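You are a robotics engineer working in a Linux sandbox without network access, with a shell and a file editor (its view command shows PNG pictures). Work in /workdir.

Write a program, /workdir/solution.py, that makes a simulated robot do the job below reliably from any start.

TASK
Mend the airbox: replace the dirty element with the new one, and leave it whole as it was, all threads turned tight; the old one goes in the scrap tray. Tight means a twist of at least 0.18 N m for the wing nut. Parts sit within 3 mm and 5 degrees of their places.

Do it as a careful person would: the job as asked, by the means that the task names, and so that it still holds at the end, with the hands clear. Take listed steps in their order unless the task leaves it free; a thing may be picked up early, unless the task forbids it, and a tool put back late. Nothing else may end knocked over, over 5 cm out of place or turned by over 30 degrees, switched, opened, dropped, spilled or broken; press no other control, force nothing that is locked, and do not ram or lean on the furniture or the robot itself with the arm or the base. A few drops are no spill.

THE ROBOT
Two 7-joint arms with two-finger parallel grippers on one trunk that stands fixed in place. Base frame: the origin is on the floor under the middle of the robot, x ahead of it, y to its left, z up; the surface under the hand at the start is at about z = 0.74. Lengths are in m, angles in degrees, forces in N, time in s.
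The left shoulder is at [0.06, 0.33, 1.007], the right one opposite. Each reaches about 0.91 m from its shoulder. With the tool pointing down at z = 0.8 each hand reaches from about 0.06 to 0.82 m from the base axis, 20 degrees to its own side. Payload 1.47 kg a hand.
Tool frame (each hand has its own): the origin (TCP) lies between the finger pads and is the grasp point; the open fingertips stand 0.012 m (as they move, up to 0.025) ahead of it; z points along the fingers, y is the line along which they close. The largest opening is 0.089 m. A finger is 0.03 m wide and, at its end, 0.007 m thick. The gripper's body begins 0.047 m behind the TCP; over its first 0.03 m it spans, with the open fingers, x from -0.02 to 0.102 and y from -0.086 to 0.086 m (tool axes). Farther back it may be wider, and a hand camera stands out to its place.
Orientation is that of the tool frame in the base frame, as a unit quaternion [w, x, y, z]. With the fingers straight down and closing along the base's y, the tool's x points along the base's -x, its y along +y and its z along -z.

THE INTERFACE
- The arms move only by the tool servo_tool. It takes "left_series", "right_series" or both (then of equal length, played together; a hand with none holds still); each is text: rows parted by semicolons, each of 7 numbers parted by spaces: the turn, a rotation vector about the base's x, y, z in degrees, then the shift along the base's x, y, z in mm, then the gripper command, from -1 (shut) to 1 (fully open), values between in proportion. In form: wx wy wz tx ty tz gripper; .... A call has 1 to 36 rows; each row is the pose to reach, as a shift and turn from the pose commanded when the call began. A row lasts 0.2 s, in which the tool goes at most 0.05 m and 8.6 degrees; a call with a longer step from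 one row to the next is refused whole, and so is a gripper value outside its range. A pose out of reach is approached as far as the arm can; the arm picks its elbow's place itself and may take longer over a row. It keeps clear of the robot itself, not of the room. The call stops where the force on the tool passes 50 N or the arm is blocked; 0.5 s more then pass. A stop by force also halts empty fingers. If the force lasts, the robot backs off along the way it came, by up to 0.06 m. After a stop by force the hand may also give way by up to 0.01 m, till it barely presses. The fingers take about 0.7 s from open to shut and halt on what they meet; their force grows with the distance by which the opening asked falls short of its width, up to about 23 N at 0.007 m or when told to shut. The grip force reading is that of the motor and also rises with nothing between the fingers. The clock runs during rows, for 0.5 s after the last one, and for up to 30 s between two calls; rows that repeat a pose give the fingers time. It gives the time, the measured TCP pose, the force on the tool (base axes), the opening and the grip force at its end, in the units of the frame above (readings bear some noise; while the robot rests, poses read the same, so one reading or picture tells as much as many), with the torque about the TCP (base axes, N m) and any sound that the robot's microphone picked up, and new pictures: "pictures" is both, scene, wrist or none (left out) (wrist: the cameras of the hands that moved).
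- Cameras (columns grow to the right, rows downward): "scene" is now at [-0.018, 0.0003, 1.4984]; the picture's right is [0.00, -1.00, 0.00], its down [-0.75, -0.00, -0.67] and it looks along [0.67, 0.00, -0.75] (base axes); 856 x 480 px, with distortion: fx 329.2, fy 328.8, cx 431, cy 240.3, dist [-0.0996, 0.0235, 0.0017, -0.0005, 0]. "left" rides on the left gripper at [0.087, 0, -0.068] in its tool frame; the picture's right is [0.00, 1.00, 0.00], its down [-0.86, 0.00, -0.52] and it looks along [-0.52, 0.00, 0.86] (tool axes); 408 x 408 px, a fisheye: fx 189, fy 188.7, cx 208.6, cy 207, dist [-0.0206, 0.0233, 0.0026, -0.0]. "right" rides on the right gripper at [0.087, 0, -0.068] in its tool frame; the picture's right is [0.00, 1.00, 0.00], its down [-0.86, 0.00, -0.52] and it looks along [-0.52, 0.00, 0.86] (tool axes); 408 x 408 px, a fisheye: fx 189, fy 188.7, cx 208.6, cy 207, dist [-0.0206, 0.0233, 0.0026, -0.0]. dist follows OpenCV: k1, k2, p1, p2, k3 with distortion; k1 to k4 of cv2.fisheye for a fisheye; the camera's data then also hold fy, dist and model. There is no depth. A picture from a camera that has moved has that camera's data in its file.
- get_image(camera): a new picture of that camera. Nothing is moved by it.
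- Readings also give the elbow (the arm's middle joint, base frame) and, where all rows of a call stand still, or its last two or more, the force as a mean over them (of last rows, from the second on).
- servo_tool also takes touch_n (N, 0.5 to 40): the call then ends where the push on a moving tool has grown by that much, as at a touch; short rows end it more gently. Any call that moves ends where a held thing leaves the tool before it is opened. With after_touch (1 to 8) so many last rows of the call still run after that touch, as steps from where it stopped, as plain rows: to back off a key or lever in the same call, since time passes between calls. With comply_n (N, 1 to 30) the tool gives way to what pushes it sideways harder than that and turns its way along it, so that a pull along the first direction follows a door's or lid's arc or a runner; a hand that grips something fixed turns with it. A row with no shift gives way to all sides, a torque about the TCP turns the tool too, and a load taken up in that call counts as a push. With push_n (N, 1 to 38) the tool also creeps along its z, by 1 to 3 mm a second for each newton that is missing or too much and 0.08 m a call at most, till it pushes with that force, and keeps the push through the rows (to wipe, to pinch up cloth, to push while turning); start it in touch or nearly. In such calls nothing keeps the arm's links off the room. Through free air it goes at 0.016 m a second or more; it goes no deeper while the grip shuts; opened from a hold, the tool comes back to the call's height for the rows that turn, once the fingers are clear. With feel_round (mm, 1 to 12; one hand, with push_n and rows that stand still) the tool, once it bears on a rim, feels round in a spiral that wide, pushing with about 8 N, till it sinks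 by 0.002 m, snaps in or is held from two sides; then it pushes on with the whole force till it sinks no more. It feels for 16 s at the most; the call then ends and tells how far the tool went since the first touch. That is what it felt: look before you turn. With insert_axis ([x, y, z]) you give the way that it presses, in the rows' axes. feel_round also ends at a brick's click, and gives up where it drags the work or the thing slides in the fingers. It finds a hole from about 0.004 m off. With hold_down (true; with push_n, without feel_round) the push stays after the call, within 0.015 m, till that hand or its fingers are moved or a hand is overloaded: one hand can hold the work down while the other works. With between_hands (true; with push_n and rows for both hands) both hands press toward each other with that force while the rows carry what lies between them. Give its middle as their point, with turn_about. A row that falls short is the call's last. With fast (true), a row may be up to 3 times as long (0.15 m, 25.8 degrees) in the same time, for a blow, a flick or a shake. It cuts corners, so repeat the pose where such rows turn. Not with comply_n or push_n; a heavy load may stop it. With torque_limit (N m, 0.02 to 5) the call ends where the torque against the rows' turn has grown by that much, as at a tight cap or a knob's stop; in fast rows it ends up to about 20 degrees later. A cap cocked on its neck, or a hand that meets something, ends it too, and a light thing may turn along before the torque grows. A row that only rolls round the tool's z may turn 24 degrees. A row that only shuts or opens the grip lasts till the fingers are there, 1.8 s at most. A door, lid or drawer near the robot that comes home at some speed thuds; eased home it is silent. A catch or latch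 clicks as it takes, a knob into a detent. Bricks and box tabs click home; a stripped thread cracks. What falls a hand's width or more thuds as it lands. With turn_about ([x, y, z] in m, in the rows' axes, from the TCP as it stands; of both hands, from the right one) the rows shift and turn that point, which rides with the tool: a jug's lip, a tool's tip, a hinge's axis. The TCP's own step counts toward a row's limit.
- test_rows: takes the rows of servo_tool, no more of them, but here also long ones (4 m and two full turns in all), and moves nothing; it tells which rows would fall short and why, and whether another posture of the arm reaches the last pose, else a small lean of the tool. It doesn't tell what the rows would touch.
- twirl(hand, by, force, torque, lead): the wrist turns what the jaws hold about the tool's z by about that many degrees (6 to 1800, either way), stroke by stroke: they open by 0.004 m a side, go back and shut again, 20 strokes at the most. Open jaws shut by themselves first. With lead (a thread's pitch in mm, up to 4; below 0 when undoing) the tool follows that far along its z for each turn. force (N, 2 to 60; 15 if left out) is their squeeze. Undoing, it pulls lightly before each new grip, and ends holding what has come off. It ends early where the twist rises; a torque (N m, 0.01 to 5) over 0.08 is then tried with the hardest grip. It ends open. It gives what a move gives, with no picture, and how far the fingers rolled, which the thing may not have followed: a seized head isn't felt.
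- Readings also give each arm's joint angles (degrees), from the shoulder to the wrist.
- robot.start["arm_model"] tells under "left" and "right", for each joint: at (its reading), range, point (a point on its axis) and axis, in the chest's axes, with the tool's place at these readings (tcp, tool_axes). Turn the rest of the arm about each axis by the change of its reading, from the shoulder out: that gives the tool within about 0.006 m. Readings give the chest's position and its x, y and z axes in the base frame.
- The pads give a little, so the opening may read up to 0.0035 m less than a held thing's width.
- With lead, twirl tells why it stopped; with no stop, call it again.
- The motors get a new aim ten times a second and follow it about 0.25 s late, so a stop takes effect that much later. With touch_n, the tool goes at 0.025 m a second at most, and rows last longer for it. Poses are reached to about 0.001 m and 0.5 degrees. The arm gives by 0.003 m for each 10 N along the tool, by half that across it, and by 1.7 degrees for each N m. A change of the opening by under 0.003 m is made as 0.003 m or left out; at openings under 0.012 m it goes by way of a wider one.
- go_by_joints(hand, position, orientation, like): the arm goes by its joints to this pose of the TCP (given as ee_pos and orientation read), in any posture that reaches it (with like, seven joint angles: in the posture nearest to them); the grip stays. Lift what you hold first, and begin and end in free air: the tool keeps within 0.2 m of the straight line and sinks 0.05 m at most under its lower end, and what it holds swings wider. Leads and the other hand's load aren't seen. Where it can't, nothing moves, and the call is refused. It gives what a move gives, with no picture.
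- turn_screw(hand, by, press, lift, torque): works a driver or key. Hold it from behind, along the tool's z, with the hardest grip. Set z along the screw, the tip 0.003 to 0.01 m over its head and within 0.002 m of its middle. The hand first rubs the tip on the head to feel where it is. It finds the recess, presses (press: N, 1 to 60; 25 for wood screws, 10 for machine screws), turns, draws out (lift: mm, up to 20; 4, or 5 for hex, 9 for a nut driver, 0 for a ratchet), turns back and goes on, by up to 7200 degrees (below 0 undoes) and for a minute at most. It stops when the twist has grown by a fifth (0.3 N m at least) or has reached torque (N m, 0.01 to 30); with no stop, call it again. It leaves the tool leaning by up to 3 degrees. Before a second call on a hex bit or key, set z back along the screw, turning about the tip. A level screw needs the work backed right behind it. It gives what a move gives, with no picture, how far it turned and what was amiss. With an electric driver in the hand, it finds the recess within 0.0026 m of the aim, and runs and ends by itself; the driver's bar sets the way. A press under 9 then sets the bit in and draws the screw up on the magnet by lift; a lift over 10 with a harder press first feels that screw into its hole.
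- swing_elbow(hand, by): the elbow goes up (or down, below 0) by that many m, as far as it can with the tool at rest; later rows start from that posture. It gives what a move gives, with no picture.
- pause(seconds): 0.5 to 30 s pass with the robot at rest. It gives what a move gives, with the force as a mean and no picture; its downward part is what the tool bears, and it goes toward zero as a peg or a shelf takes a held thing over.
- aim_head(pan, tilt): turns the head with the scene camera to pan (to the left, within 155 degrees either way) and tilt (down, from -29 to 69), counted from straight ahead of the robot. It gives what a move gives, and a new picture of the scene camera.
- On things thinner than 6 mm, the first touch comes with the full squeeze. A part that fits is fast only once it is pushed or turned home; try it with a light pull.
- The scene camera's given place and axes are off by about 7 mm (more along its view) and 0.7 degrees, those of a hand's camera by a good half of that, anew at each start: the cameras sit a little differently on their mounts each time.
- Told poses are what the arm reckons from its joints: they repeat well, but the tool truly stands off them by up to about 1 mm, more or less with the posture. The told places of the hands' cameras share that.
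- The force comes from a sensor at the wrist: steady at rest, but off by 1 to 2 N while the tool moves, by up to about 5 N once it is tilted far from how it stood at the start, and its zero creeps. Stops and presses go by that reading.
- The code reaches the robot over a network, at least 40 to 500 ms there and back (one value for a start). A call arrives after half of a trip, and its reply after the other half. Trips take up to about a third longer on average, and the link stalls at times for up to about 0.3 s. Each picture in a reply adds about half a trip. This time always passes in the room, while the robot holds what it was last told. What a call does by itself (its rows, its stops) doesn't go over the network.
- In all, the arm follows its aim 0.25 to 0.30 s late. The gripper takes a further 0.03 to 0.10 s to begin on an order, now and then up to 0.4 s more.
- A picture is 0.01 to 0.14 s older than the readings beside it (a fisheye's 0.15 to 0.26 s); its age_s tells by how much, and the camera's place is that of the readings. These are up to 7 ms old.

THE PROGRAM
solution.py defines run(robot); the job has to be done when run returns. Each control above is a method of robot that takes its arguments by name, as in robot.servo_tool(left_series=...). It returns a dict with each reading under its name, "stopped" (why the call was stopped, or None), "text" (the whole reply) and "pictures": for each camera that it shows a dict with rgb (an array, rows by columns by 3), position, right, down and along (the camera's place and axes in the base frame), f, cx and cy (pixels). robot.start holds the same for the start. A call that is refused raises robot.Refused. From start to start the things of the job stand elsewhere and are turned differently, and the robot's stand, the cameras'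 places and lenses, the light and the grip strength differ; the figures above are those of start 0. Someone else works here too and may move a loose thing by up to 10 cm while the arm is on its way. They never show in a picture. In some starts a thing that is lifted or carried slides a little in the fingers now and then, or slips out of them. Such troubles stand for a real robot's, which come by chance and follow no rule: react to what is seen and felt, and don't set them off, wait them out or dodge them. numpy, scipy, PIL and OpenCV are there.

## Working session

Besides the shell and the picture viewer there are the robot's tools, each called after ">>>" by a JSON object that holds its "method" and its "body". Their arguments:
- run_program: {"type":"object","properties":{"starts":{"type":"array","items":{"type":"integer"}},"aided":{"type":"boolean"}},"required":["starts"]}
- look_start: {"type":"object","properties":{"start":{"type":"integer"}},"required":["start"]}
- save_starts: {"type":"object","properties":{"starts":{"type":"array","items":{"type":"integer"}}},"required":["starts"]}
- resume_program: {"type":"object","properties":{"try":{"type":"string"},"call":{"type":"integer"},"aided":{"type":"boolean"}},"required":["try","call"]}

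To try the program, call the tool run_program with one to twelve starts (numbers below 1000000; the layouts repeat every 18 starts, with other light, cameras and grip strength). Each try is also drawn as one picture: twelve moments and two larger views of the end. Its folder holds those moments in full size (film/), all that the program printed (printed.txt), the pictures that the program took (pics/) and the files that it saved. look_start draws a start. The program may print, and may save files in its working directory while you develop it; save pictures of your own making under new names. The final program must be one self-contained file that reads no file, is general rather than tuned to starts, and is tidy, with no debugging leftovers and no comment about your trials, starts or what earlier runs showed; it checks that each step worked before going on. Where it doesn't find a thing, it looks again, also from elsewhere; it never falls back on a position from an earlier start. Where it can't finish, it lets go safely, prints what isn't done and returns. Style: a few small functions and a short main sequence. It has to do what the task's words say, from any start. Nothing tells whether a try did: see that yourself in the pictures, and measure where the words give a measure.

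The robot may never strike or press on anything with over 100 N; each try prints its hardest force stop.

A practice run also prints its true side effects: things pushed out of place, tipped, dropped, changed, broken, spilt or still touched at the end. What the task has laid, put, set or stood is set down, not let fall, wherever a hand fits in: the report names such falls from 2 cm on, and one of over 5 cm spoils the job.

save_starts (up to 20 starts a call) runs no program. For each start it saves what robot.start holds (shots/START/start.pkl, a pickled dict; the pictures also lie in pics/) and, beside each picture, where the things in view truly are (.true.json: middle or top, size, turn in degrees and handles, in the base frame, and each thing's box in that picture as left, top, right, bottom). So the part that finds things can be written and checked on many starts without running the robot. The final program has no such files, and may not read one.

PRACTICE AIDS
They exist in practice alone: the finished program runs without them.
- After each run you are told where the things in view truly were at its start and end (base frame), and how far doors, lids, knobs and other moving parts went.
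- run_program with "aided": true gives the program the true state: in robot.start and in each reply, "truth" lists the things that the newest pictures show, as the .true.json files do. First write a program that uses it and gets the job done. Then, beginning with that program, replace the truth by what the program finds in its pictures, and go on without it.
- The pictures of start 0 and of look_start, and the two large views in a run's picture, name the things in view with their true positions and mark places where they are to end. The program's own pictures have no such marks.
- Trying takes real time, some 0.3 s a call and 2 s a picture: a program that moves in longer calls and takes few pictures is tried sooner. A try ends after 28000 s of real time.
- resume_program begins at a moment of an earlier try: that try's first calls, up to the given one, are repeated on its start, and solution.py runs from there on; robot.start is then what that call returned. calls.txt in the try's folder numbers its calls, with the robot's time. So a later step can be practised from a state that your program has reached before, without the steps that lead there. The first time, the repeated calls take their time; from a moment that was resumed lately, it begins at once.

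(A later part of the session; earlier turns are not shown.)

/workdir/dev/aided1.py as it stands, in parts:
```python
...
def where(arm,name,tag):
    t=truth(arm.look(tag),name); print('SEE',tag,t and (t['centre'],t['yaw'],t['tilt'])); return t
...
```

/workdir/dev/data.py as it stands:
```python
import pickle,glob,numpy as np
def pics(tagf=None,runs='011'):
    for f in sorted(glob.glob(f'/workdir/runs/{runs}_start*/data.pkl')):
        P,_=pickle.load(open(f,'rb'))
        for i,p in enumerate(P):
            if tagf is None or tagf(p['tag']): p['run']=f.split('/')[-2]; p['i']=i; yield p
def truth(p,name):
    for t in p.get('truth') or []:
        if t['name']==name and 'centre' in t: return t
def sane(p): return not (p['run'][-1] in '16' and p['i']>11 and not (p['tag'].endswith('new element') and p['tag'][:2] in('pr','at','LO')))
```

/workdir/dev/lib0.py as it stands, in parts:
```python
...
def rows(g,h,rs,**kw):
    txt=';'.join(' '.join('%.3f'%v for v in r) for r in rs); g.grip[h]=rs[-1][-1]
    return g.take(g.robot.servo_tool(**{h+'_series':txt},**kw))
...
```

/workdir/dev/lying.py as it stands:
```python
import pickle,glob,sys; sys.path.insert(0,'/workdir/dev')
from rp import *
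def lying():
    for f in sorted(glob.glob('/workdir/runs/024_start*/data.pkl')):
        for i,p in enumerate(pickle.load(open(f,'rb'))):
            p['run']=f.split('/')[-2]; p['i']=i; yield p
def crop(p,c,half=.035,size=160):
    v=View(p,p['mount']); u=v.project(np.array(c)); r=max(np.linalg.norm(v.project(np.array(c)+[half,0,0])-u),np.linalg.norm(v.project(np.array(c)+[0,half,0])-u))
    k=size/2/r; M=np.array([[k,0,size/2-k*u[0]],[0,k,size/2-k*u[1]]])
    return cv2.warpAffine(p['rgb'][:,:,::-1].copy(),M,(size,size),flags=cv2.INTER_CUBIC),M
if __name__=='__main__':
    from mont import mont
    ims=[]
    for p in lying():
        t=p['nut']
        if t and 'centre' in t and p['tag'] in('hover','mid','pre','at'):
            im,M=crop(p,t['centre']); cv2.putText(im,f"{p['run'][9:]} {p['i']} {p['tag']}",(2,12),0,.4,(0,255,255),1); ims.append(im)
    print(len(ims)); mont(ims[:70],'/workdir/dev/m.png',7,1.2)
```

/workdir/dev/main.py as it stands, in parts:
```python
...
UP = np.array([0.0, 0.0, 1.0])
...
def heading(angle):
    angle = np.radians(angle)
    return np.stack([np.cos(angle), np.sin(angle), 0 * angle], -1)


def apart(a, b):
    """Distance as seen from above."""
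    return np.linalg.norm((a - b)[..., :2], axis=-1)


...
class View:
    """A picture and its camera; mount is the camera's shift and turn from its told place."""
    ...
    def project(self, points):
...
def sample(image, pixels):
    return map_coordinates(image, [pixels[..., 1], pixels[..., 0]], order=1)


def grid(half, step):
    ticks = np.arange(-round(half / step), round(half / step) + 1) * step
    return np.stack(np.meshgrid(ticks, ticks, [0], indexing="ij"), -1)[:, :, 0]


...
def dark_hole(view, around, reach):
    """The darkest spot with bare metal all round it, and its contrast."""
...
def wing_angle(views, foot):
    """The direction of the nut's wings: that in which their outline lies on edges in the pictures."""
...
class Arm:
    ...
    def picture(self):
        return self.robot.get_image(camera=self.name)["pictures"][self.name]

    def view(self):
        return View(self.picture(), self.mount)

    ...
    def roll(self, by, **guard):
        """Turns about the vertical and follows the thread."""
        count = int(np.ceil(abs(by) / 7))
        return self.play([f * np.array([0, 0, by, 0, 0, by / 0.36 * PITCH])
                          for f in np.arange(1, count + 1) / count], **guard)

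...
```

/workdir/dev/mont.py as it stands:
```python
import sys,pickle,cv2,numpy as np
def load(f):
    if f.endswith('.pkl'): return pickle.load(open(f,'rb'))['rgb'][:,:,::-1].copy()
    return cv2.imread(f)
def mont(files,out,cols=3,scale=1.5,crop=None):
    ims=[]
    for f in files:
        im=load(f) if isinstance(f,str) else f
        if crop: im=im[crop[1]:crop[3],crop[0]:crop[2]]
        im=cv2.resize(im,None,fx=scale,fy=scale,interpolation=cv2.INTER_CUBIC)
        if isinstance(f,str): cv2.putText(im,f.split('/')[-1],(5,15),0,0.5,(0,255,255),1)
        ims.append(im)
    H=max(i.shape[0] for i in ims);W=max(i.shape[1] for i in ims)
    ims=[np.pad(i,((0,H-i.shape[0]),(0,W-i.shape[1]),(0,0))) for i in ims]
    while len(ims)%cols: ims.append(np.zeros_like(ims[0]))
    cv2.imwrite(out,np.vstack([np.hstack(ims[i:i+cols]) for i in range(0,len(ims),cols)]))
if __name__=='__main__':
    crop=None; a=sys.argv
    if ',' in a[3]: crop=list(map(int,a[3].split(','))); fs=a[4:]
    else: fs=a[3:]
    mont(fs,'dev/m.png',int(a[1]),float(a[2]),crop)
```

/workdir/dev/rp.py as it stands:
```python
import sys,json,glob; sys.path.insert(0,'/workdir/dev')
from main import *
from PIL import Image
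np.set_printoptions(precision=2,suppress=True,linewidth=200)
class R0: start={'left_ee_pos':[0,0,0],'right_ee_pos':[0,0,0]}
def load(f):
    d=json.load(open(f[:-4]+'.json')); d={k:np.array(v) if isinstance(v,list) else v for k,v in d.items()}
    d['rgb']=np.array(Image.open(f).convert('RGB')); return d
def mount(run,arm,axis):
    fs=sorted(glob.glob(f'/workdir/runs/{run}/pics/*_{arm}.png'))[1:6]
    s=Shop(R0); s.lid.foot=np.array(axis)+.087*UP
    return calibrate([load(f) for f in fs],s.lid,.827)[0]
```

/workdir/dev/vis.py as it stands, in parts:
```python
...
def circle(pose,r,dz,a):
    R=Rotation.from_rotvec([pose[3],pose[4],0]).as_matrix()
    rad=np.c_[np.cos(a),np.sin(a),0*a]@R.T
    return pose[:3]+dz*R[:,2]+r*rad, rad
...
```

```bash
cd /workdir/dev; cat > nutfit.py <<'E'
from rp import *
WING=np.array([(0,10.5),(6,10.5),(10.5,19.5),(15,21),(19,19),(19,11),(10.5,2)])
def nut_edges(lying,face=2.3,ring=True):
    """pairs of nearby points on the nut's edges round its foot"""
    t=np.linspace(0.2,0.8,3)[:,None,None]
    a,b=WING[:-1],WING[1:]
    mid=(a+(b-a)*t).reshape(-1,2); d=np.tile((b-a)/np.linalg.norm(b-a,axis=1,keepdims=True),(3,1))
    P=[];D=[]
    for s in (1,-1):
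        for f in ((-face,) if lying else (face,-face)):
            P.append(np.c_[s*mid[:,0],f+0*mid[:,0],mid[:,1]]); D.append(np.c_[s*d[:,0],0*d[:,0],d[:,1]])
    an=np.arange(0,360,15.)
    P.append(11*heading(an)+1*UP); D.append(heading(an+90))
    if not lying:
        an=an[::2]
        P.append(3*heading(an)+10.5*UP); D.append(heading(an+90))
    P=np.vstack(P)/1000; D=np.vstack(D)/1000
    if lying:
        R=Rotation.from_euler('x',-116,degrees=True); P=R.apply(P-.0105*UP)+.006*UP; D=R.apply(D)
    return np.stack([P,P+D])
EDGES={l:nut_edges(l) for l in (False,True)}
def grain(view,sigma,g0=.02,hp=True):
    L=np.log(view.rgb.mean(2)+20)
    S=gaussian_filter(L,sigma)
    if hp: S=S-gaussian_filter(L,4*sigma)
    gy,gx=np.gradient(S); g=(gx+1j*gy)*sigma
    return (g*g/(abs(g)**2+g0**2)).astype(np.complex64)
def local(view,Z,around,reach,step,hyps):
    feet=(grid(reach,step)+around).reshape(-1,3); shift=view.project(feet)-view.project(around)
    best=[]
    for lying,angles in hyps:
        R=Rotation.from_euler('z',angles[:,None],degrees=True).as_matrix()
        px=view.project(np.einsum('aij,tkj->taki',R,EDGES[lying])+around)
        t=(px[1]-px[0])@[1,1j]; n2=-(t/abs(t))**2
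        q=np.rint(px[0][None]+shift[:,None,None]).astype(int).clip(0,407)
        sc=(Z[q[...,1],q[...,0]]*np.conj(n2).astype(np.complex64)).real.mean(-1)
        i,j=np.unravel_index(sc.argmax(),sc.shape); best.append((sc[i,j],feet[i],angles[j],lying))
    return best
ALL=[(False,np.arange(0,180,10.)),(True,np.arange(0,360,10.))]
def fitnut(view,around,reach,g0=.02,hp=True,k=1.0):
    scale=np.linalg.norm(view.project(around+[.001,0,0])-view.project(around))
    scale=189*.001/np.linalg.norm(around-view.origin)
    Z=grain(view,max(.8,k*scale),g0,hp)
    out=[]
    for c in (grid(reach,.024)+around).reshape(-1,3):
        px=view.project(c)
        if not (5<px.min() and px.max()<403): continue
        out+=local(view,Z,c,.012,.002,ALL)
    out.sort(key=lambda b:-b[0]); fine=[]
    for s,f,a,l in out[:8]:
        fine+=local(view,Z,f,.002,.0005,[(l,a+np.arange(-10,11,2.))])
    return sorted(fine,key=lambda b:-b[0])
E
cat > t11.py <<'E'
from nutfit import *
from lying import lying
from data import pics,truth,sane
import pickle,time
M=pickle.load(open('mounts.pkl','rb')); rng=np.random.default_rng(0)
S=[]
for p in lying():
    t=p['nut']
    if t and 'centre' in t and p['tag'] in('hover','mid','pre','at') and t['tilt']>60:
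        S.append(('L '+p['tag'],View(p,p['mount']),np.r_[t['centre'][:2],p['axis'][2]],p['wings']-90,True,p['run'],p['i']))
for p in filter(sane,pics()):
    t=truth(p,'wing nut')
    if not t or p['tag']=='scene' : continue
    c=np.array(t['centre']); v=View(p,M[p['run'],p['arm']]); px=v.project(c)
    if np.hypot(*(px-207))>180 or (px[1]>215 and 'nut' not in p['tag']): continue
    if 'nut' not in p['tag'] and p['tag']!='cal' and (c[2]>.8 or np.linalg.norm(c-v.origin)>.36): continue
    S.append(('U '+(p['tag'] if 'nut' in p['tag'] or p['tag']=='cal' else 'other')+' %.2f'%c[2],v,c-.0105*UP,t['yaw'],False,p['run'],p['i']))
pickle.dump([(a,v.picture,np.r_[v.origin],v.axes,*r) for a,v,*r in S],open('nutset.pkl','wb'))
print(len(S))
E
python3 t11.py
cat > t12.py <<'E'
from nutfit import *
import pickle,time
def dataset():
    for tag,p,o,ax,foot,ang,l,run,i in pickle.load(open('nutset.pkl','rb')):
        v=View(p); v.origin=o; v.axes=ax; yield tag,v,foot,ang,l,run,i
if __name__=='__main__':
  kw=eval(sys.argv[1]); rng=np.random.default_rng(0); R={}; t0=time.time()
  for tag,v,foot,ang,l,run,i in dataset():
    f=fitnut(v,foot+np.r_[rng.uniform(-.008,.008,2),0],.011,**kw); s,ft,a,ll=f[0]
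    other=[b[0] for b in f if b[3]!=l][0]; same=[b[0] for b in f if b[3]==l][0]
    da=(a-ang+180)%360-180 if l else (a-ang+90)%180-90
    R.setdefault(tag,[]).append((same,same-other,apart(ft,foot)*1000,abs(da)))
  for k,a in sorted(R.items()):
    a=np.array(a); print('%-22s'%k,len(a),'score min/med %.2f %.2f'%(a[:,0].min(),np.median(a[:,0])),'margin %.2f %.2f'%(a[:,1].min(),np.median(a[:,1])),'wrong',(a[:,1]<0).sum(),'pos med/max %.1f %.1f'%(np.median(a[:,2]),a[:,2].max()),'ang %.0f %.0f'%(np.median(a[:,3]),a[:,3].max()),'bad',((a[:,2]>4)|(a[:,3]>15)).sum())
  print(time.time()-t0)
E
python3 t12.py "dict()"; python3 t12.py "dict(hp=False)"
```

```text
375
L at                   24 score min/med 0.42 0.60 margin 0.13 0.28 wrong 0 pos med/max 1.3 9.9 ang 1 136 bad 2
L hover                48 score min/med 0.30 0.59 margin 0.03 0.29 wrong 0 pos med/max 1.7 18.4 ang 1 39 bad 3
L mid                  72 score min/med 0.29 0.62 margin 0.05 0.34 wrong 0 pos med/max 1.4 10.1 ang 1 55 bad 2
L pre                  24 score min/med 0.39 0.57 margin 0.13 0.34 wrong 0 pos med/max 1.4 5.0 ang 1 117 bad 1
U after wing nut 0.75  6 score min/med 0.46 0.50 margin 0.06 0.13 wrong 0 pos med/max 1.6 2.5 ang 0 2 bad 0
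U at wing nut 0.75     6 score min/med 0.36 0.47 margin -0.04 0.15 wrong 1 pos med/max 2.2 12.0 ang 2 61 bad 1
U cal 0.86             56 score min/med 0.29 0.45 margin -0.15 -0.00 wrong 28 pos med/max 3.4 19.9 ang 2 62 bad 28
U held wing nut 0.76   6 score min/med 0.29 0.40 margin -0.09 0.02 wrong 3 pos med/max 10.3 18.3 ang 13 80 bad 5
U held wing nut 0.89   36 score min/med 0.27 0.42 margin -0.10 0.03 wrong 12 pos med/max 4.7 21.8 ang 7 86 bad 18
U nut on lid 0.86      14 score min/med 0.18 0.36 margin -0.26 -0.04 wrong 10 pos med/max 6.7 18.5 ang 20 78 bad 10
U other 0.75           71 score min/med 0.31 0.42 margin -0.07 0.02 wrong 22 pos med/max 2.1 12.0 ang 2 88 bad 22
U pre wing nut 0.75    12 score min/med 0.38 0.41 margin -0.04 0.02 wrong 5 pos med/max 2.0 14.0 ang 1 28 bad 5
13.784613370895386
L at                   24 score min/med 0.48 0.56 margin 0.13 0.30 wrong 0 pos med/max 2.0 8.3 ang 2 121 bad 3
L hover                48 score min/med 0.39 0.65 margin 0.09 0.34 wrong 0 pos med/max 1.8 7.0 ang 2 165 bad 4
L mid                  72 score min/med 0.36 0.65 margin 0.10 0.37 wrong 0 pos med/max 1.5 10.1 ang 2 170 bad 10
L pre                  24 score min/med 0.53 0.58 margin 0.24 0.35 wrong 0 pos med/max 1.4 3.3 ang 1 4 bad 0
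U after wing nut 0.75  6 score min/med 0.41 0.47 margin -0.04 0.05 wrong 1 pos med/max 1.9 11.1 ang 2 2 bad 1
U at wing nut 0.75     6 score min/med 0.25 0.47 margin -0.14 0.04 wrong 1 pos med/max 2.7 13.8 ang 4 31 bad 1
U cal 0.86             56 score min/med 0.30 0.44 margin -0.17 -0.03 wrong 41 pos med/max 7.6 19.9 ang 9 78 bad 41
U held wing nut 0.76   6 score min/med 0.36 0.39 margin -0.04 -0.00 wrong 3 pos med/max 13.9 19.5 ang 65 77 bad 6
U held wing nut 0.89   36 score min/med 0.28 0.39 margin -0.18 -0.01 wrong 19 pos med/max 13.5 25.0 ang 74 89 bad 33
U nut on lid 0.86      14 score min/med 0.26 0.34 margin -0.23 -0.12 wrong 12 pos med/max 10.6 16.8 ang 24 74 bad 12
U other 0.75           71 score min/med 0.27 0.41 margin -0.17 -0.03 wrong 44 pos med/max 2.8 12.7 ang 3 83 bad 32
U pre wing nut 0.75    12 score min/med 0.28 0.39 margin -0.23 -0.02 wrong 8 pos med/max 6.1 13.2 ang 26 64 bad 8
11.075815439224243
```

```bash
cd /workdir/dev; cat > t13.py <<'E'
from t12 import *
from mont import mont
import nutfit
ims=[]; cnt={}
for tag,v,foot,ang,l,run,i in dataset():
    if tag not in sys.argv[1:]: continue
    cnt[tag]=cnt.get(tag,0)+1
    if cnt[tag]>8: continue
    c=foot+.008*UP; u=v.project(c); r=189*.028/np.linalg.norm(c-v.origin); size=320; k=size/2/r
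    im=cv2.warpAffine(v.picture['rgb'][:,:,::-1].copy(),np.array([[k,0,size/2-k*u[0]],[0,k,size/2-k*u[1]]]),(size,size),flags=cv2.INTER_CUBIC)
    im=np.uint8(np.clip(im*(220/np.percentile(im,99)),0,255))
    P=Rotation.from_euler('z',ang,degrees=True).apply(EDGES[l][0])+foot
    if len(sys.argv)>1:
      for q in (v.project(P)-u)*k+size/2: cv2.circle(im,tuple(np.int32(q)),1,(0,0,255),-1)
    ims.append(im)
mont(ims,'m.png',4,1)
E
python3 t13.py "U at wing nut 0.75" "U pre wing nut 0.75" "U after wing nut 0.75"
```

```text
(no output)
```

View /workdir/dev/m.png

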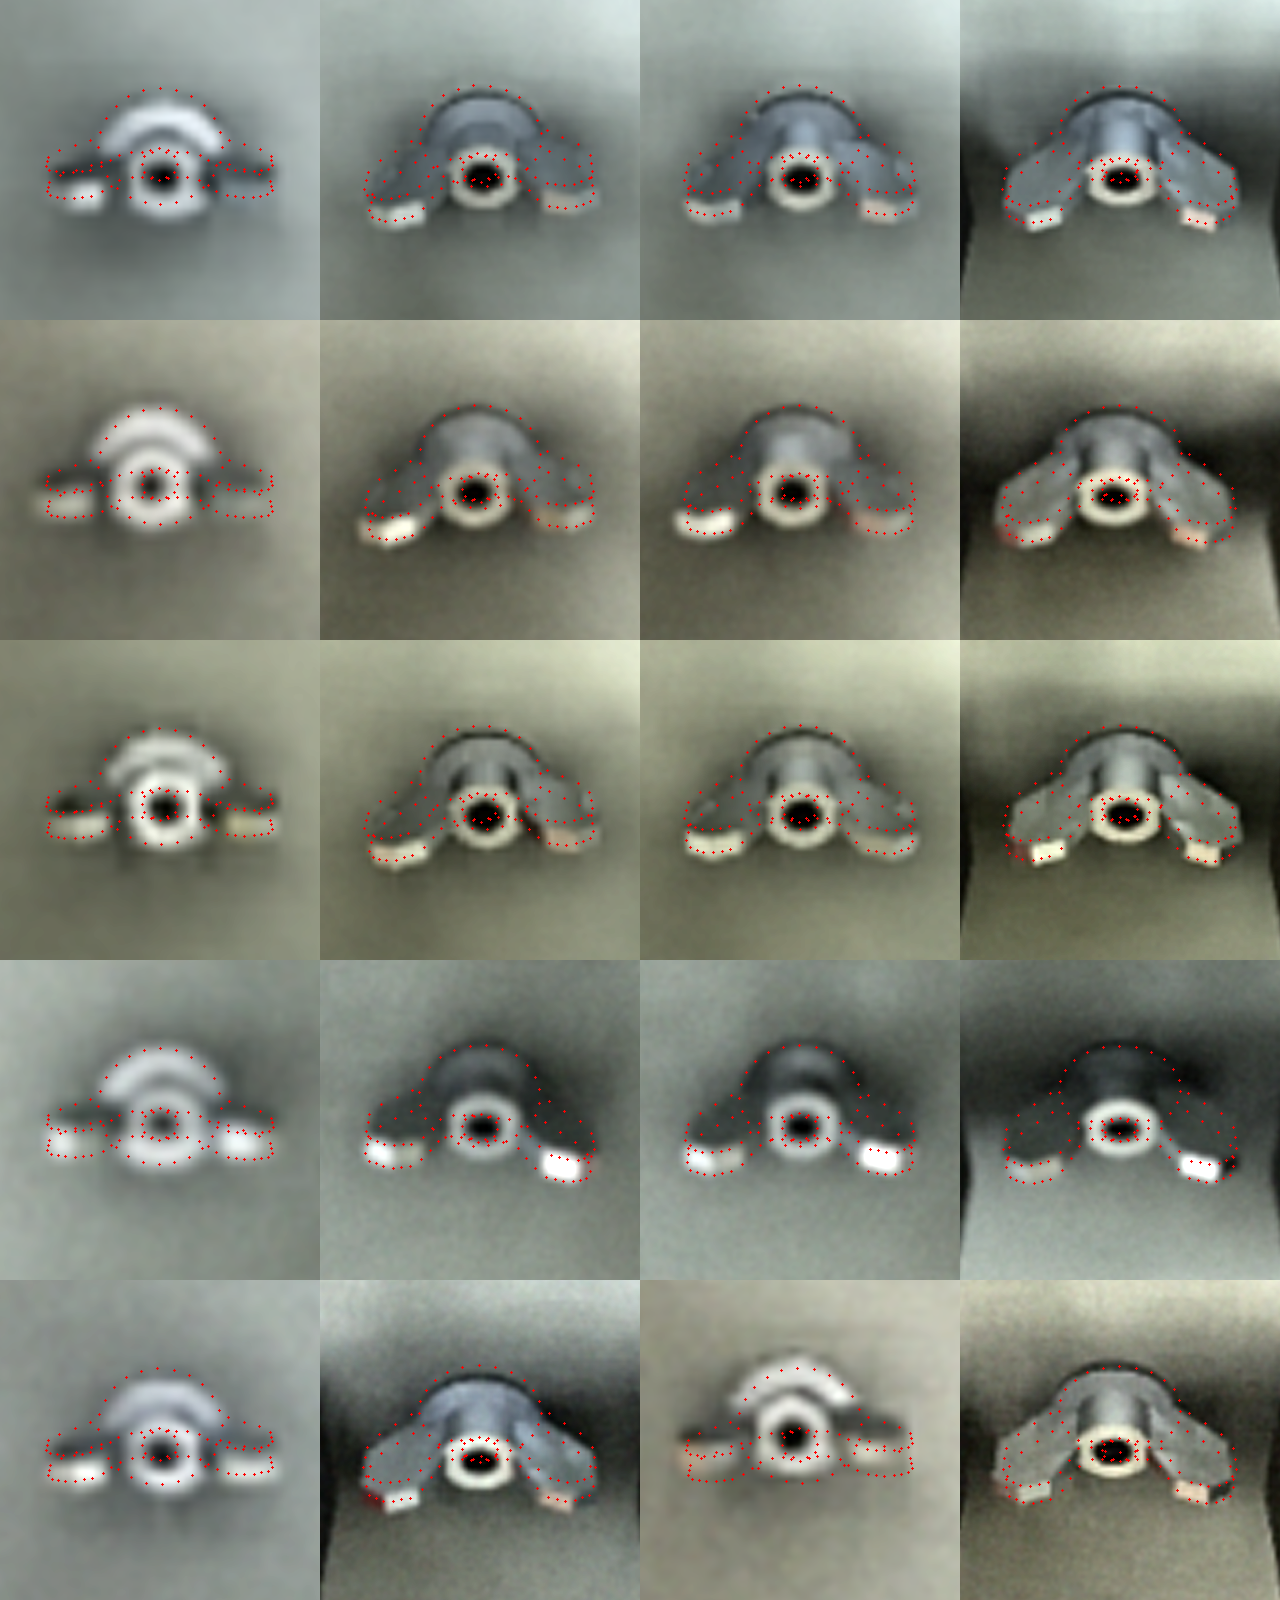

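```bash
cd /workdir/dev; cat > t14.py <<'E'
from t12 import *
import nutfit
def seg(poly,faces,step=2.5):
    P=[];D=[]
    poly=np.array(poly,float)
    for a,b in zip(poly,poly[1:]):
        n=max(1,round(np.linalg.norm(b-a)/step)); d=(b-a)/np.linalg.norm(b-a)
        for t in (np.arange(n)+.5)/n:
            for s in (1,-1):
                for f in faces:
                    m=a+(b-a)*t; P.append([s*m[0],f,m[1]]); D.append([s*d[0],0,d[1]])
    return np.array(P),np.array(D)
def circ(r,z,n,a0=0,a1=360):
    an=a0+(np.arange(n)+.5)/n*(a1-a0); return r*heading(an)+z*UP,heading(an+90)
def build(parts,l,h=.006):
    P=np.vstack([p for p,_ in parts])/1000; D=np.vstack([d for _,d in parts])/1000
    if l:
        R=Rotation.from_euler('x',-116,degrees=True); P=R.apply(P-.0105*UP)+h*UP; D=R.apply(D)
    return np.stack([P,P+D])
W=[(6,10.5),(10.5,19.5),(15,21),(19,19),(19,11),(10.5,2)]
def evaluate(U,L,show=False,**kw):
  nutfit.EDGES.update({False:build(U,0),True:build(L,1)})
  rng=np.random.default_rng(0); R={}
  for tag,v,foot,ang,l,run,i in DS:
    if 'held' in tag: continue
    f=fitnut(v,foot+np.r_[rng.uniform(-.008,.008,2),0],.011,**kw)
    other=[b[0] for b in f if b[3]!=l][0]; same,ft,a,_=[b for b in f if b[3]==l][0]
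    da=(a-ang+180)%360-180 if l else (a-ang+90)%180-90
    R.setdefault(tag if show else tag[0]+('lid' if '0.86' in tag else ''),[]).append((same,same-other,apart(ft,foot)*1000,abs(da)))
  for k,a in sorted(R.items()):
    a=np.array(a); print('  %-22s'%k,len(a),'score min/5%%/med %.2f %.2f %.2f'%(a[:,0].min(),np.percentile(a[:,0],5),np.median(a[:,0])),'margin %.2f %.2f'%(a[:,1].min(),np.median(a[:,1])),'wrong',(a[:,1]<0).sum(),'pos med/max %.1f %.1f'%(np.median(a[:,2]),a[:,2].max()),'ang %.0f %.0f'%(np.median(a[:,3]),a[:,3].max()),'bad',((a[:,2]>4)|(a[:,3]>15)).sum())
DS=list(dataset())
if __name__=='__main__':
  U1=[circ(2.5,10.5,12),circ(6,10.5,24),seg(W[1:4],(2,-2))]
  U2=U1+[circ(11,2,16)]
  U3=[circ(2.5,10.5,12),circ(6,10.5,24),seg(W,(2,-2),4),circ(11,2,16)]
  L1=[seg([(0,10.5)]+W,(-2,)),circ(11,1,24)]
  L2=[seg(W,(-2,)),circ(11,0,24)]
  L3=[seg(W,(-2,)),circ(11,0,24),circ(2.5,0,8)]
  L4=[seg(W+[(6,2),(6,10.5)],(-2,)),circ(11,0,24),circ(2.5,0,8)]
  for n,(U,L) in enumerate([(U1,L1),(U2,L2),(U3,L3),(U2,L4)]):
    print(n); evaluate(U,L)
  for kw in (dict(k=.6),dict(g0=.01),dict(g0=.04),dict(hp=False)):
    print(kw); evaluate(U2,L3,**kw)
E
python3 t14.py
```

```text
0
  L                      168 score min/5%/med 0.33 0.41 0.60 margin -0.17 0.16 wrong 9 pos med/max 1.5 8.0 ang 2 128 bad 3
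  U                      95 score min/5%/med 0.38 0.51 0.76 margin 0.08 0.34 wrong 0 pos med/max 1.6 3.9 ang 2 58 bad 10
  Ulid                   70 score min/5%/med 0.42 0.44 0.58 margin -0.12 0.14 wrong 3 pos med/max 1.9 19.1 ang 5 86 bad 22
1
  L                      168 score min/5%/med 0.34 0.44 0.64 margin -0.06 0.25 wrong 2 pos med/max 1.4 3.2 ang 2 9 bad 0
  U                      95 score min/5%/med 0.47 0.53 0.68 margin 0.07 0.30 wrong 0 pos med/max 1.7 3.9 ang 2 46 bad 13
  Ulid                   70 score min/5%/med 0.42 0.46 0.56 margin -0.07 0.11 wrong 3 pos med/max 1.5 3.5 ang 2 80 bad 21
2
  L                      168 score min/5%/med 0.34 0.44 0.62 margin 0.02 0.31 wrong 0 pos med/max 1.3 6.6 ang 1 131 bad 8
  U                      95 score min/5%/med 0.30 0.43 0.54 margin -0.02 0.14 wrong 2 pos med/max 1.7 4.2 ang 2 41 bad 13
  Ulid                   70 score min/5%/med 0.28 0.32 0.48 margin -0.23 0.01 wrong 33 pos med/max 1.5 17.6 ang 2 60 bad 9
3
  L                      168 score min/5%/med 0.34 0.41 0.56 margin -0.09 0.18 wrong 6 pos med/max 1.4 6.1 ang 1 73 bad 5
  U                      95 score min/5%/med 0.47 0.53 0.68 margin 0.08 0.29 wrong 0 pos med/max 1.7 3.9 ang 2 46 bad 13
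  Ulid                   70 score min/5%/med 0.42 0.46 0.56 margin -0.09 0.13 wrong 2 pos med/max 1.5 3.5 ang 2 80 bad 21
{'k': 0.6}
  L                      168 score min/5%/med 0.29 0.42 0.62 margin -0.11 0.25 wrong 2 pos med/max 1.3 9.4 ang 1 85 bad 7
  U                      95 score min/5%/med 0.47 0.53 0.68 margin 0.09 0.29 wrong 0 pos med/max 1.7 3.9 ang 2 70 bad 13
  Ulid                   70 score min/5%/med 0.42 0.44 0.57 margin -0.08 0.14 wrong 6 pos med/max 1.5 4.7 ang 2 86 bad 18
{'g0': 0.01}
  L                      168 score min/5%/med 0.42 0.48 0.66 margin -0.09 0.24 wrong 6 pos med/max 1.4 15.4 ang 1 135 bad 13
  U                      95 score min/5%/med 0.50 0.57 0.69 margin 0.07 0.25 wrong 0 pos med/max 1.8 3.9 ang 2 63 bad 14
  Ulid                   70 score min/5%/med 0.42 0.48 0.58 margin -0.12 0.07 wrong 18 pos med/max 1.7 4.6 ang 2 89 bad 20
{'g0': 0.04}
  L                      168 score min/5%/med 0.26 0.36 0.53 margin -0.04 0.23 wrong 2 pos med/max 1.3 17.6 ang 1 73 bad 6
  U                      95 score min/5%/med 0.38 0.47 0.63 margin 0.09 0.28 wrong 0 pos med/max 1.7 3.9 ang 2 85 bad 13
  Ulid                   70 score min/5%/med 0.37 0.40 0.52 margin -0.04 0.10 wrong 6 pos med/max 1.5 3.5 ang 2 80 bad 19
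{'hp': False}
  L                      168 score min/5%/med 0.36 0.43 0.63 margin -0.07 0.24 wrong 5 pos med/max 1.5 18.2 ang 2 163 bad 15
  U                      95 score min/5%/med 0.48 0.52 0.64 margin 0.06 0.19 wrong 0 pos med/max 1.7 3.9 ang 2 38 bad 10
  Ulid                   70 score min/5%/med 0.39 0.49 0.58 margin -0.14 0.07 wrong 9 pos med/max 1.5 14.7 ang 2 90 bad 14
```

```bash
cd /workdir/dev; cat > t15.py <<'E'
from t14 import *
U2=[circ(2.5,10.5,12),circ(6,10.5,24),seg(W[1:4],(2,-2)),circ(11,2,16)]; L2=[seg(W,(-2,)),circ(11,0,24)]
nutfit.EDGES.update({False:build(U2,0),True:build(L2,1)})
from mont import mont
rng=np.random.default_rng(0); rows=[]; ims=[]; t0=time.time()
for tag,v,foot,ang,l,run,i in DS:
    if not (tag in('L hover','U after wing nut 0.75') or (tag=='U other 0.75' and rng.random()<.3)): continue
    around=np.r_[v.origin[:2],foot[2]]+.6*(foot-v.origin)*[1,1,0]
    scale=189*.001/np.linalg.norm(around-v.origin); Z=grain(v,max(.8,scale)); out=[]
    for c in (grid(.17,.024)+around).reshape(-1,3):
        px=v.project(c)
        if 5<px.min() and px.max()<403: out+=local(v,Z,c,.012,.002,ALL)
    tr=[b for b in out if apart(b[1],foot)<.008]; fa=[b for b in out if apart(b[1],foot)>.03]
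    if not tr: continue
    tr=max(tr,key=lambda b:b[0]); fu=max([b for b in fa if not b[3]],key=lambda b:b[0]); fl=max([b for b in fa if b[3]],key=lambda b:b[0])
    rows.append((tr[0],fu[0],fl[0],l)); print(tag,run,i,'true %.2f false U %.2f L %.2f'%rows[-1][:3],flush=True)
    im=v.picture['rgb'][:,:,::-1].copy()
    for b,col in((tr,(0,255,0)),(fu,(0,0,255)),(fl,(255,0,0))): cv2.circle(im,tuple(np.int32(v.project(b[1]+.008*UP))),16,col,1)
    ims.append(im)
print(time.time()-t0,len(rows)); mont(ims[::4][:16],'m.png',4,.85)
E
python3 t15.py
```

```text
L hover 024_start11 2 true 0.71 false U 0.43 L 0.44
L hover 024_start11 3 true 0.49 false U 0.62 L 0.45
L hover 024_start11 10 true 0.46 false U 0.46 L 0.41
L hover 024_start11 11 true 0.49 false U 0.41 L 0.42
L hover 024_start11 18 true 0.52 false U 0.40 L 0.42
L hover 024_start11 19 true 0.56 false U 0.42 L 0.46
L hover 024_start11 26 true 0.53 false U 0.45 L 0.42
L hover 024_start11 27 true 0.40 false U 0.40 L 0.46
L hover 024_start14 2 true 0.55 false U 0.38 L 0.42
L hover 024_start14 3 true 0.46 false U 0.38 L 0.42
L hover 024_start18 2 true 0.37 false U 0.49 L 0.42
L hover 024_start18 3 true 0.30 false U 0.43 L 0.40
L hover 024_start18 10 true 0.74 false U 0.45 L 0.44
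L hover 024_start18 11 true 0.71 false U 0.40 L 0.47
L hover 024_start18 18 true 0.56 false U 0.55 L 0.42
L hover 024_start18 19 true 0.45 false U 0.49 L 0.51
L hover 024_start18 26 true 0.38 false U 0.49 L 0.43
L hover 024_start18 27 true 0.49 false U 0.58 L 0.47
L hover 024_start20 2 true 0.69 false U 0.38 L 0.43
L hover 024_start20 3 true 0.56 false U 0.41 L 0.43
L hover 024_start21 2 true 0.43 false U 0.37 L 0.40
L hover 024_start21 3 true 0.64 false U 0.64 L 0.40
L hover 024_start21 10 true 0.66 false U 0.37 L 0.39
L hover 024_start21 11 true 0.78 false U 0.45 L 0.40
L hover 024_start21 18 true 0.37 false U 0.40 L 0.42
L hover 024_start21 19 true 0.35 false U 0.38 L 0.39
L hover 024_start21 26 true 0.52 false U 0.42 L 0.41
L hover 024_start21 27 true 0.43 false U 0.68 L 0.43
L hover 024_start23 2 true 0.62 false U 0.43 L 0.46
L hover 024_start23 3 true 0.68 false U 0.43 L 0.47
L hover 024_start23 10 true 0.57 false U 0.42 L 0.44
L hover 024_start23 11 true 0.66 false U 0.42 L 0.43
L hover 024_start23 18 true 0.62 false U 0.47 L 0.49
L hover 024_start23 19 true 0.68 false U 0.47 L 0.45
L hover 024_start3 2 true 0.41 false U 0.39 L 0.42
L hover 024_start3 3 true 0.47 false U 0.41 L 0.42
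L hover 024_start3 10 true 0.70 false U 0.40 L 0.42
L hover 024_start3 11 true 0.75 false U 0.42 L 0.41
L hover 024_start3 18 true 0.72 false U 0.39 L 0.42
L hover 024_start3 19 true 0.68 false U 0.54 L 0.43
L hover 024_start5 2 true 0.60 false U 0.45 L 0.45
L hover 024_start5 3 true 0.56 false U 0.55 L 0.45
L hover 024_start5 10 true 0.69 false U 0.53 L 0.50
L hover 024_start5 11 true 0.65 false U 0.47 L 0.40
L hover 024_start5 18 true 0.63 false U 0.39 L 0.44
L hover 024_start5 19 true 0.62 false U 0.39 L 0.43
L hover 024_start5 26 true 0.56 false U 0.40 L 0.43
L hover 024_start5 27 true 0.57 false U 0.39 L 0.43
U after wing nut 0.75 011_start0 16 true 0.54 false U 0.57 L 0.45
U other 0.75 011_start0 22 true 0.60 false U 0.53 L 0.49
U other 0.75 011_start0 23 true 0.67 false U 0.43 L 0.52
U other 0.75 011_start0 24 true 0.55 false U 0.53 L 0.54
U after wing nut 0.75 011_start2 16 true 0.66 false U 0.57 L 0.42
U other 0.75 011_start2 23 true 0.64 false U 0.42 L 0.55
U other 0.75 011_start2 25 true 0.55 false U 0.46 L 0.46
U other 0.75 011_start2 33 true 0.60 false U 0.43 L 0.47
U other 0.75 011_start2 38 true 0.51 false U 0.42 L 0.49
U after wing nut 0.75 011_start3 16 true 0.63 false U 0.55 L 0.45
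U other 0.75 011_start3 22 true 0.51 false U 0.47 L 0.52
U other 0.75 011_start3 23 true 0.66 false U 0.59 L 0.59
U other 0.75 011_start3 44 true 0.62 false U 0.49 L 0.54
U after wing nut 0.75 011_start5 16 true 0.52 false U 0.50 L 0.42
U after wing nut 0.75 011_start7 16 true 0.56 false U 0.56 L 0.43
U other 0.75 011_start7 22 true 0.51 false U 0.51 L 0.50
U other 0.75 011_start7 24 true 0.64 false U 0.53 L 0.54
U other 0.75 011_start7 33 true 0.64 false U 0.45 L 0.55
U other 0.75 011_start7 36 true 0.61 false U 0.57 L 0.58
U other 0.75 011_start7 39 true 0.63 false U 0.46 L 0.50
U after wing nut 0.75 011_start8 16 true 0.64 false U 0.64 L 0.41
U other 0.75 011_start8 19 true 0.65 false U 0.36 L 0.45
U other 0.75 011_start8 20 true 0.57 false U 0.48 L 0.47
U other 0.75 011_start8 23 true 0.61 false U 0.42 L 0.56
U other 0.75 011_start8 24 true 0.59 false U 0.59 L 0.52
U other 0.75 011_start8 26 true 0.61 false U 0.44 L 0.47
U other 0.75 011_start8 35 true 0.67 false U 0.48 L 0.54
U other 0.75 011_start8 42 true 0.57 false U 0.44 L 0.52
217.49903988838196 76
```

View /workdir/dev/m.png

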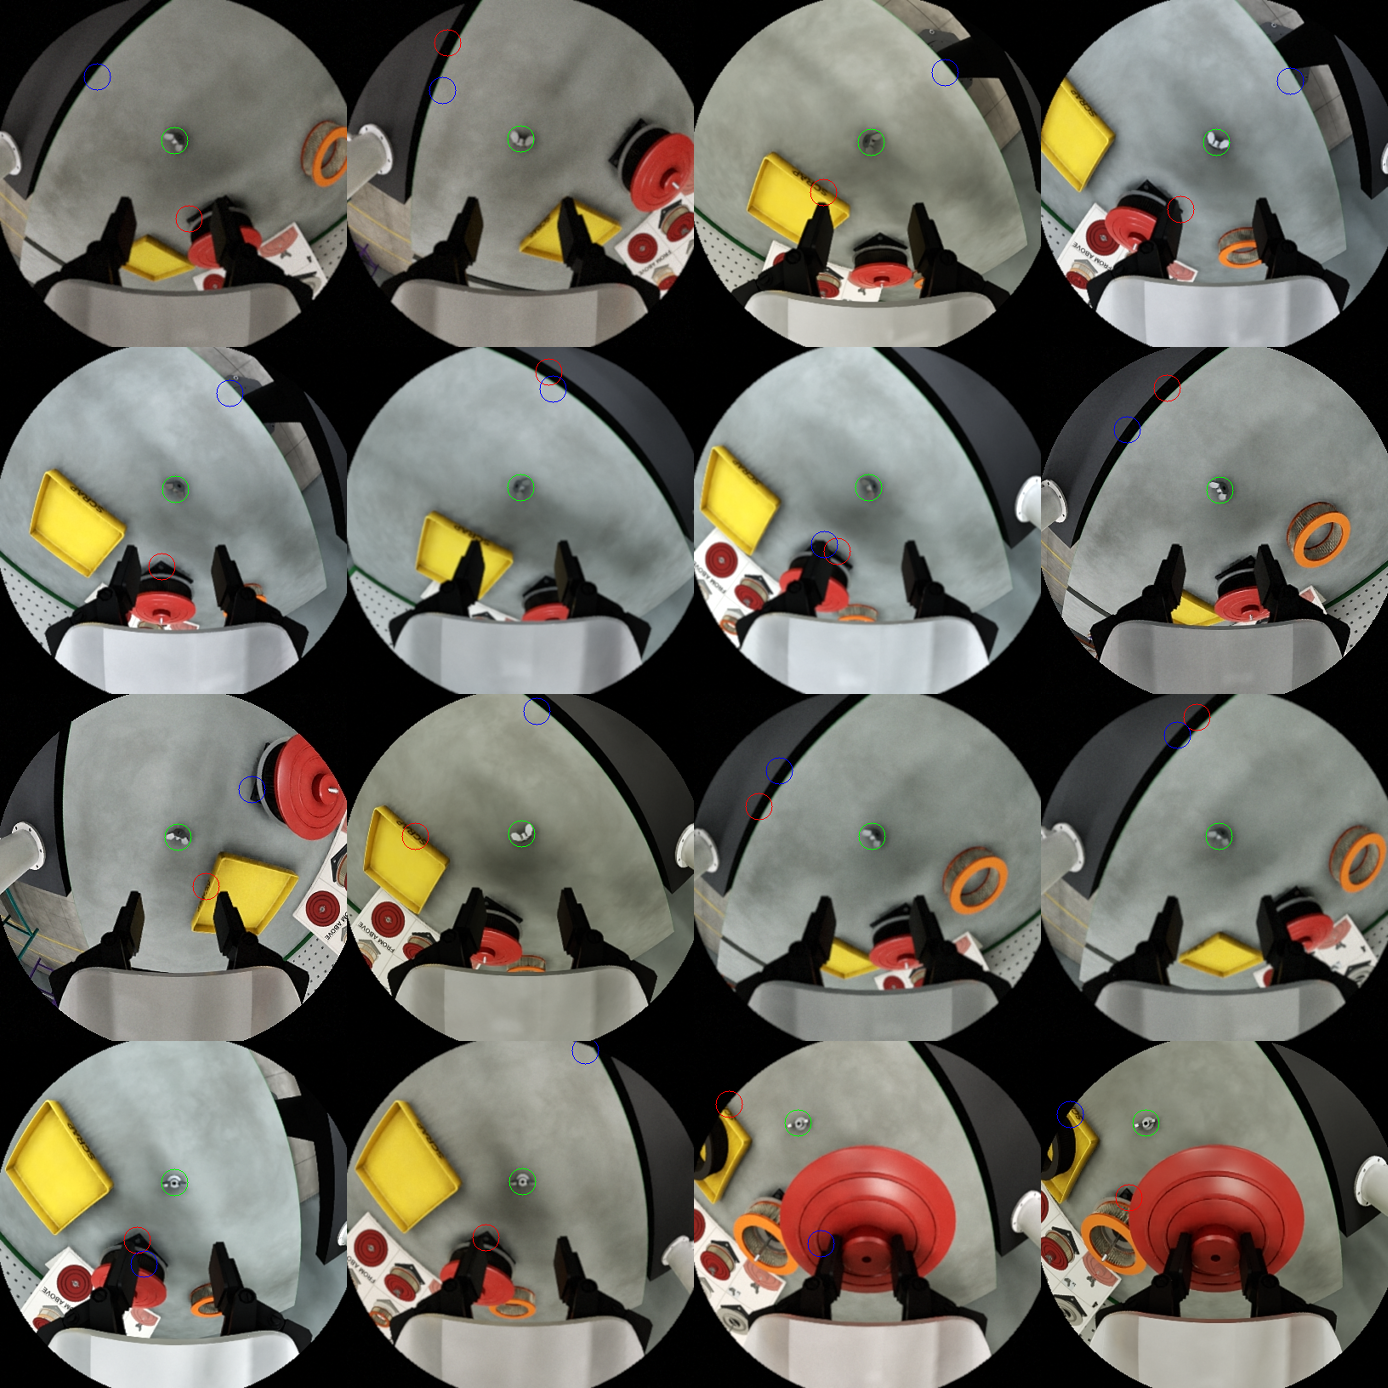

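```bash
cd /workdir/dev; cat > t16.py <<'E'
from t14 import *
from mont import mont
from scipy.ndimage import gaussian_gradient_magnitude as ggm, percentile_filter
def speck(view,around,reach,pc=80,eps=.01,cap=.05,R=15):
    points=grid(reach+.002*R,.002)+around
    rough=ggm(np.log(view.rgb.mean(2)+20),1.0)
    px=view.project(points)
    rough=np.minimum(map_coordinates(rough,[px[...,1],px[...,0]],order=1,cval=1),cap)
    hue,st,val=cv2.split(cv2.cvtColor(cv2.GaussianBlur(view.rgb,(3,3),0),cv2.COLOR_RGB2HSV))
    bare=sample(np.float32((st<.4)&(val>.3*np.percentile(val,75))),px)
    rg=gaussian_filter(np.where(bare>.5,rough,cap),1)
    ring=np.percentile([np.roll(rg,np.rint(R*heading(a)[:2]).astype(int),(0,1)) for a in range(0,360,15)],pc,0)
    sc=(gaussian_filter(rough*bare,4)/(ring+eps))[R:-R,R:-R]
    return points[R:-R,R:-R],sc
if __name__=='__main__':
  for kw in eval(sys.argv[1]):
    rng=np.random.default_rng(0); rows=[]; ims=[]; t0=time.time()
    for tag,v,foot,ang,l,run,i in DS:
        if not (tag in('L hover','U after wing nut 0.75') or (tag=='U other 0.75' and rng.random()<.5)): continue
        around=np.r_[v.origin[:2],foot[2]+.008]+.6*(foot-v.origin)*[1,1,0]
        P,sc=speck(v,around,.2,**kw); d=apart(P,foot)
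        if d.min()>.003: continue
        a=np.where(d<.025,sc,0); b=np.where(d>=.025,sc,0)
        rows.append((a.max(),b.max(),d.ravel()[a.argmax()]*1000,l))
        im=v.picture['rgb'][:,:,::-1].copy()
        for s,col in((a,(0,255,0)),(b,(0,0,255))): cv2.circle(im,tuple(np.int32(v.project(P.reshape(-1,3)[s.argmax()]))),16,col,1)
        cv2.putText(im,'%.2f %.2f'%rows[-1][:2],(5,20),0,.6,(0,255,255),1); ims.append(im)
    r=np.array(rows); print(kw,len(r),'true L',np.percentile(r[r[:,3]>0,0],[0,10,50]),'true U',np.percentile(r[r[:,3]==0,0],[0,10,50]),'false',np.percentile(r[:,1],[50,90,100]),'lost',(r[:,0]<r[:,1]).sum(),'pos',np.percentile(r[:,2],[50,90,100]),'t %.2f'%((time.time()-t0)/len(r)))
  o=np.argsort(r[:,0]/r[:,1])[:12]; mont([ims[i] for i in o],'m.png',4,.85)
E
python3 t16.py "[dict(pc=100),dict(pc=65),dict(cap=.03),dict(eps=.005),dict(R=13),dict()]"
```

```text
{'pc': 100} 89 true L [0.93 1.12 1.32] true U [0.92 1.4  1.63] false [0.72 0.77 0.9 ] lost 0 pos [3.89 6.82 8.02] t 0.02
{'pc': 65} 89 true L [1.57 1.64 1.88] true U [1.88 1.98 2.47] false [1.49 1.71 1.95] lost 0 pos [ 7.98 15.22 23.79] t 0.03
{'cap': 0.03} 89 true L [0.8  0.9  1.06] true U [0.94 1.11 1.39] false [0.76 0.92 1.02] lost 3 pos [ 5.82  9.41 17.36] t 0.04
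{'eps': 0.005} 89 true L [1.53 1.65 2.03] true U [1.76 2.15 2.93] false [1.07 1.51 1.76] lost 0 pos [ 5.72  9.03 14.33] t 0.04
{'R': 13} 89 true L [0.88 1.02 1.21] true U [0.91 1.26 1.66] false [0.77 1.18 1.36] lost 3 pos [ 5.79 10.11 21.85] t 0.04
{} 89 true L [1.27 1.37 1.63] true U [1.44 1.73 2.22] false [0.86 1.21 1.37] lost 0 pos [ 5.72  8.81 14.33] t 0.04
```

View /workdir/dev/m.png

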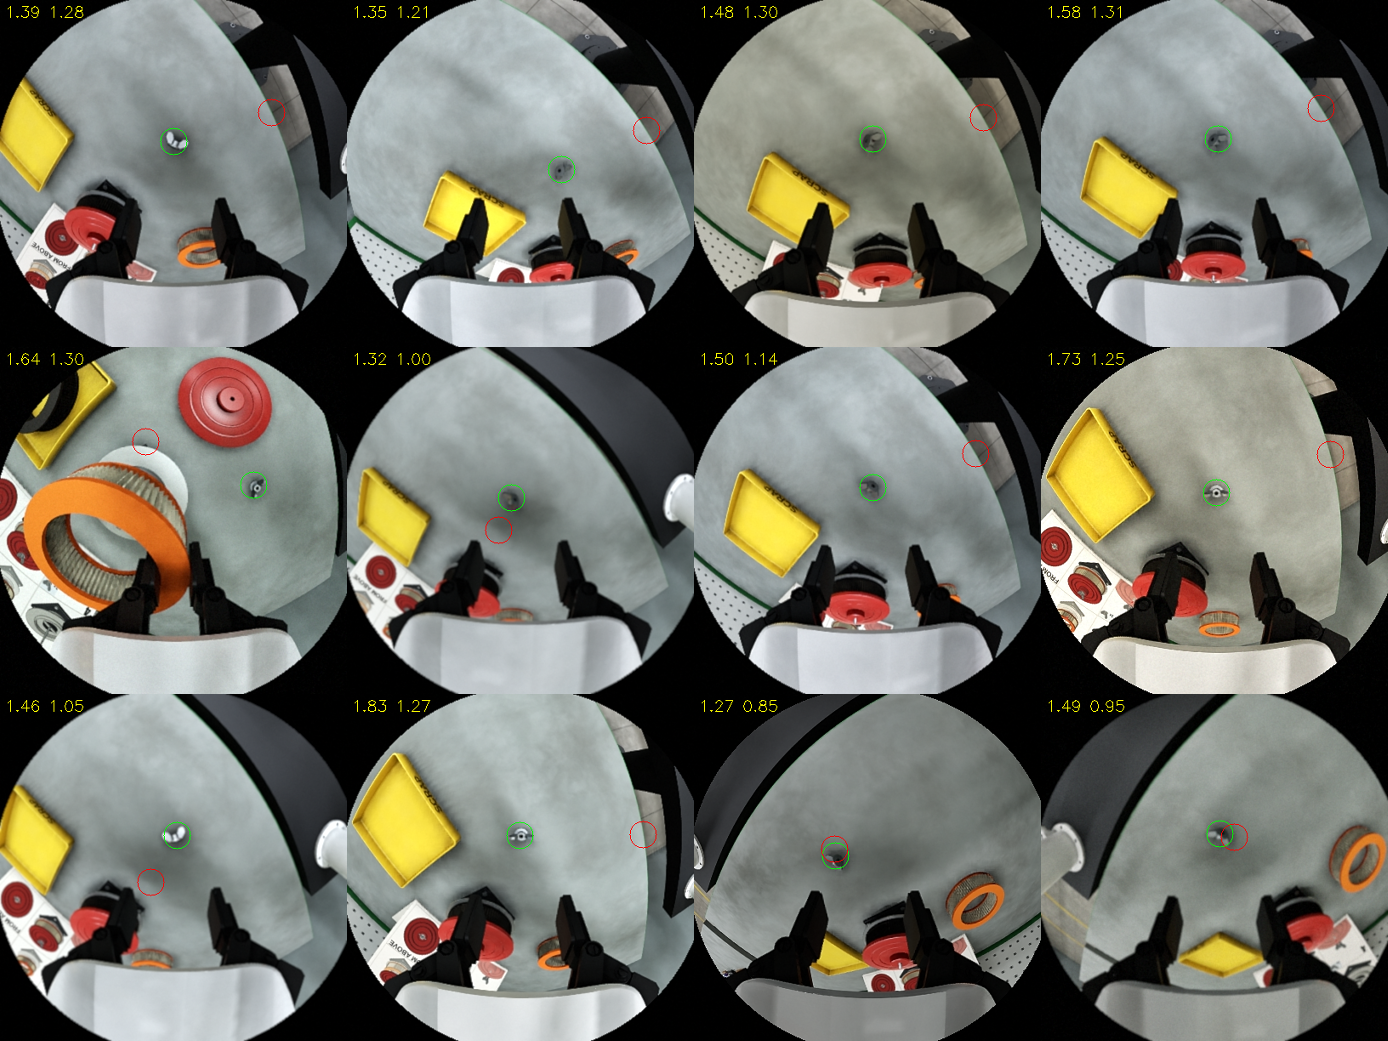

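```bash
cd /workdir/dev; cat > t17.py <<'E'
from t14 import *
def ang(v,Z,foot,E,sm=2):
    angles=np.arange(0,180,2.)
    R=Rotation.from_euler('z',angles[:,None],degrees=True).as_matrix()
    px=v.project(np.einsum('aij,tkj->taki',R,E)+foot); t=(px[1]-px[0])@[1,1j]
    return gaussian_filter1d((-sample(Z,px[0])*np.conj(t/abs(t))**2).real.mean(-1),sm,mode='wrap')
V={'top':build([seg(W[1:4],(2,-2))],0),'all':build([seg(W,(2,-2))],0),'1:5':build([seg(W[1:5],(2,-2))],0),'1:':build([seg(W[1:],(2,-2))],0),'0:5':build([seg(W[:5],(2,-2))],0)}
R={}; C={}
for tag,v,foot,a,l,run,i in DS:
    if l: continue
    h,c=dark_hole(v,foot+.0105*UP,.004)
    f=h-.0105*UP if c>.3 and '0.86' not in tag else foot
    d=lambda x:abs((x-a+90)%180-90)
    Z=grain(v,max(.8,.189/np.linalg.norm(foot-v.origin)))
    S=[ang(v,Z,f,E) for E in V.values()]
    R.setdefault(tag,[]).append([d(wing_angle([v],f))]+[d(2*s.argmax()) for s in S])
print(['old',*V])
for k,a in R.items():
    a=np.array(a); print('%-22s'%k,len(a),'med',np.median(a,0),'>6',(a>6).sum(0),'>15',(a>15).sum(0))
E
python3 t17.py
```

```text
['old', 'top', 'all', '1:5', '1:', '0:5']
U cal 0.86             56 med [0. 2. 2. 2. 2. 2.] >6 [ 2 14  3 19  4 11] >15 [ 1 12  0 13  1  4]
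U nut on lid 0.86      14 med [ 3.5 51.  16.5 49.  28.5 26.5] >6 [ 5 13 10 13 11 13] >15 [ 0 10  7 10  9  9]
U held wing nut 0.89   36 med [13.  22.5  1.   1.5  1.   1.5] >6 [31 28  2 10  4 10] >15 [11 27  2  9  4 10]
U held wing nut 0.76   6 med [ 7.   0.5  0.5  9.5  0.5 11. ] >6 [3 1 1 3 0 3] >15 [0 0 1 3 0 3]
U after wing nut 0.75  6 med [0.5 0.  0.  0.  0.  0. ] >6 [0 1 0 1 0 0] >15 [0 1 0 1 0 0]
U other 0.75           71 med [1. 1. 2. 1. 2. 2.] >6 [ 0 11 19 29 16 27] >15 [ 0 10 13 28  4 27]
U pre wing nut 0.75    12 med [0.5 0.  0.  0.  0.5 0.5] >6 [0 0 0 0 0 0] >15 [0 0 0 0 0 0]
U at wing nut 0.75     6 med [3.5 0.5 0.5 1.  0.  1. ] >6 [1 0 0 0 0 0] >15 [0 0 0 0 0 0]
```

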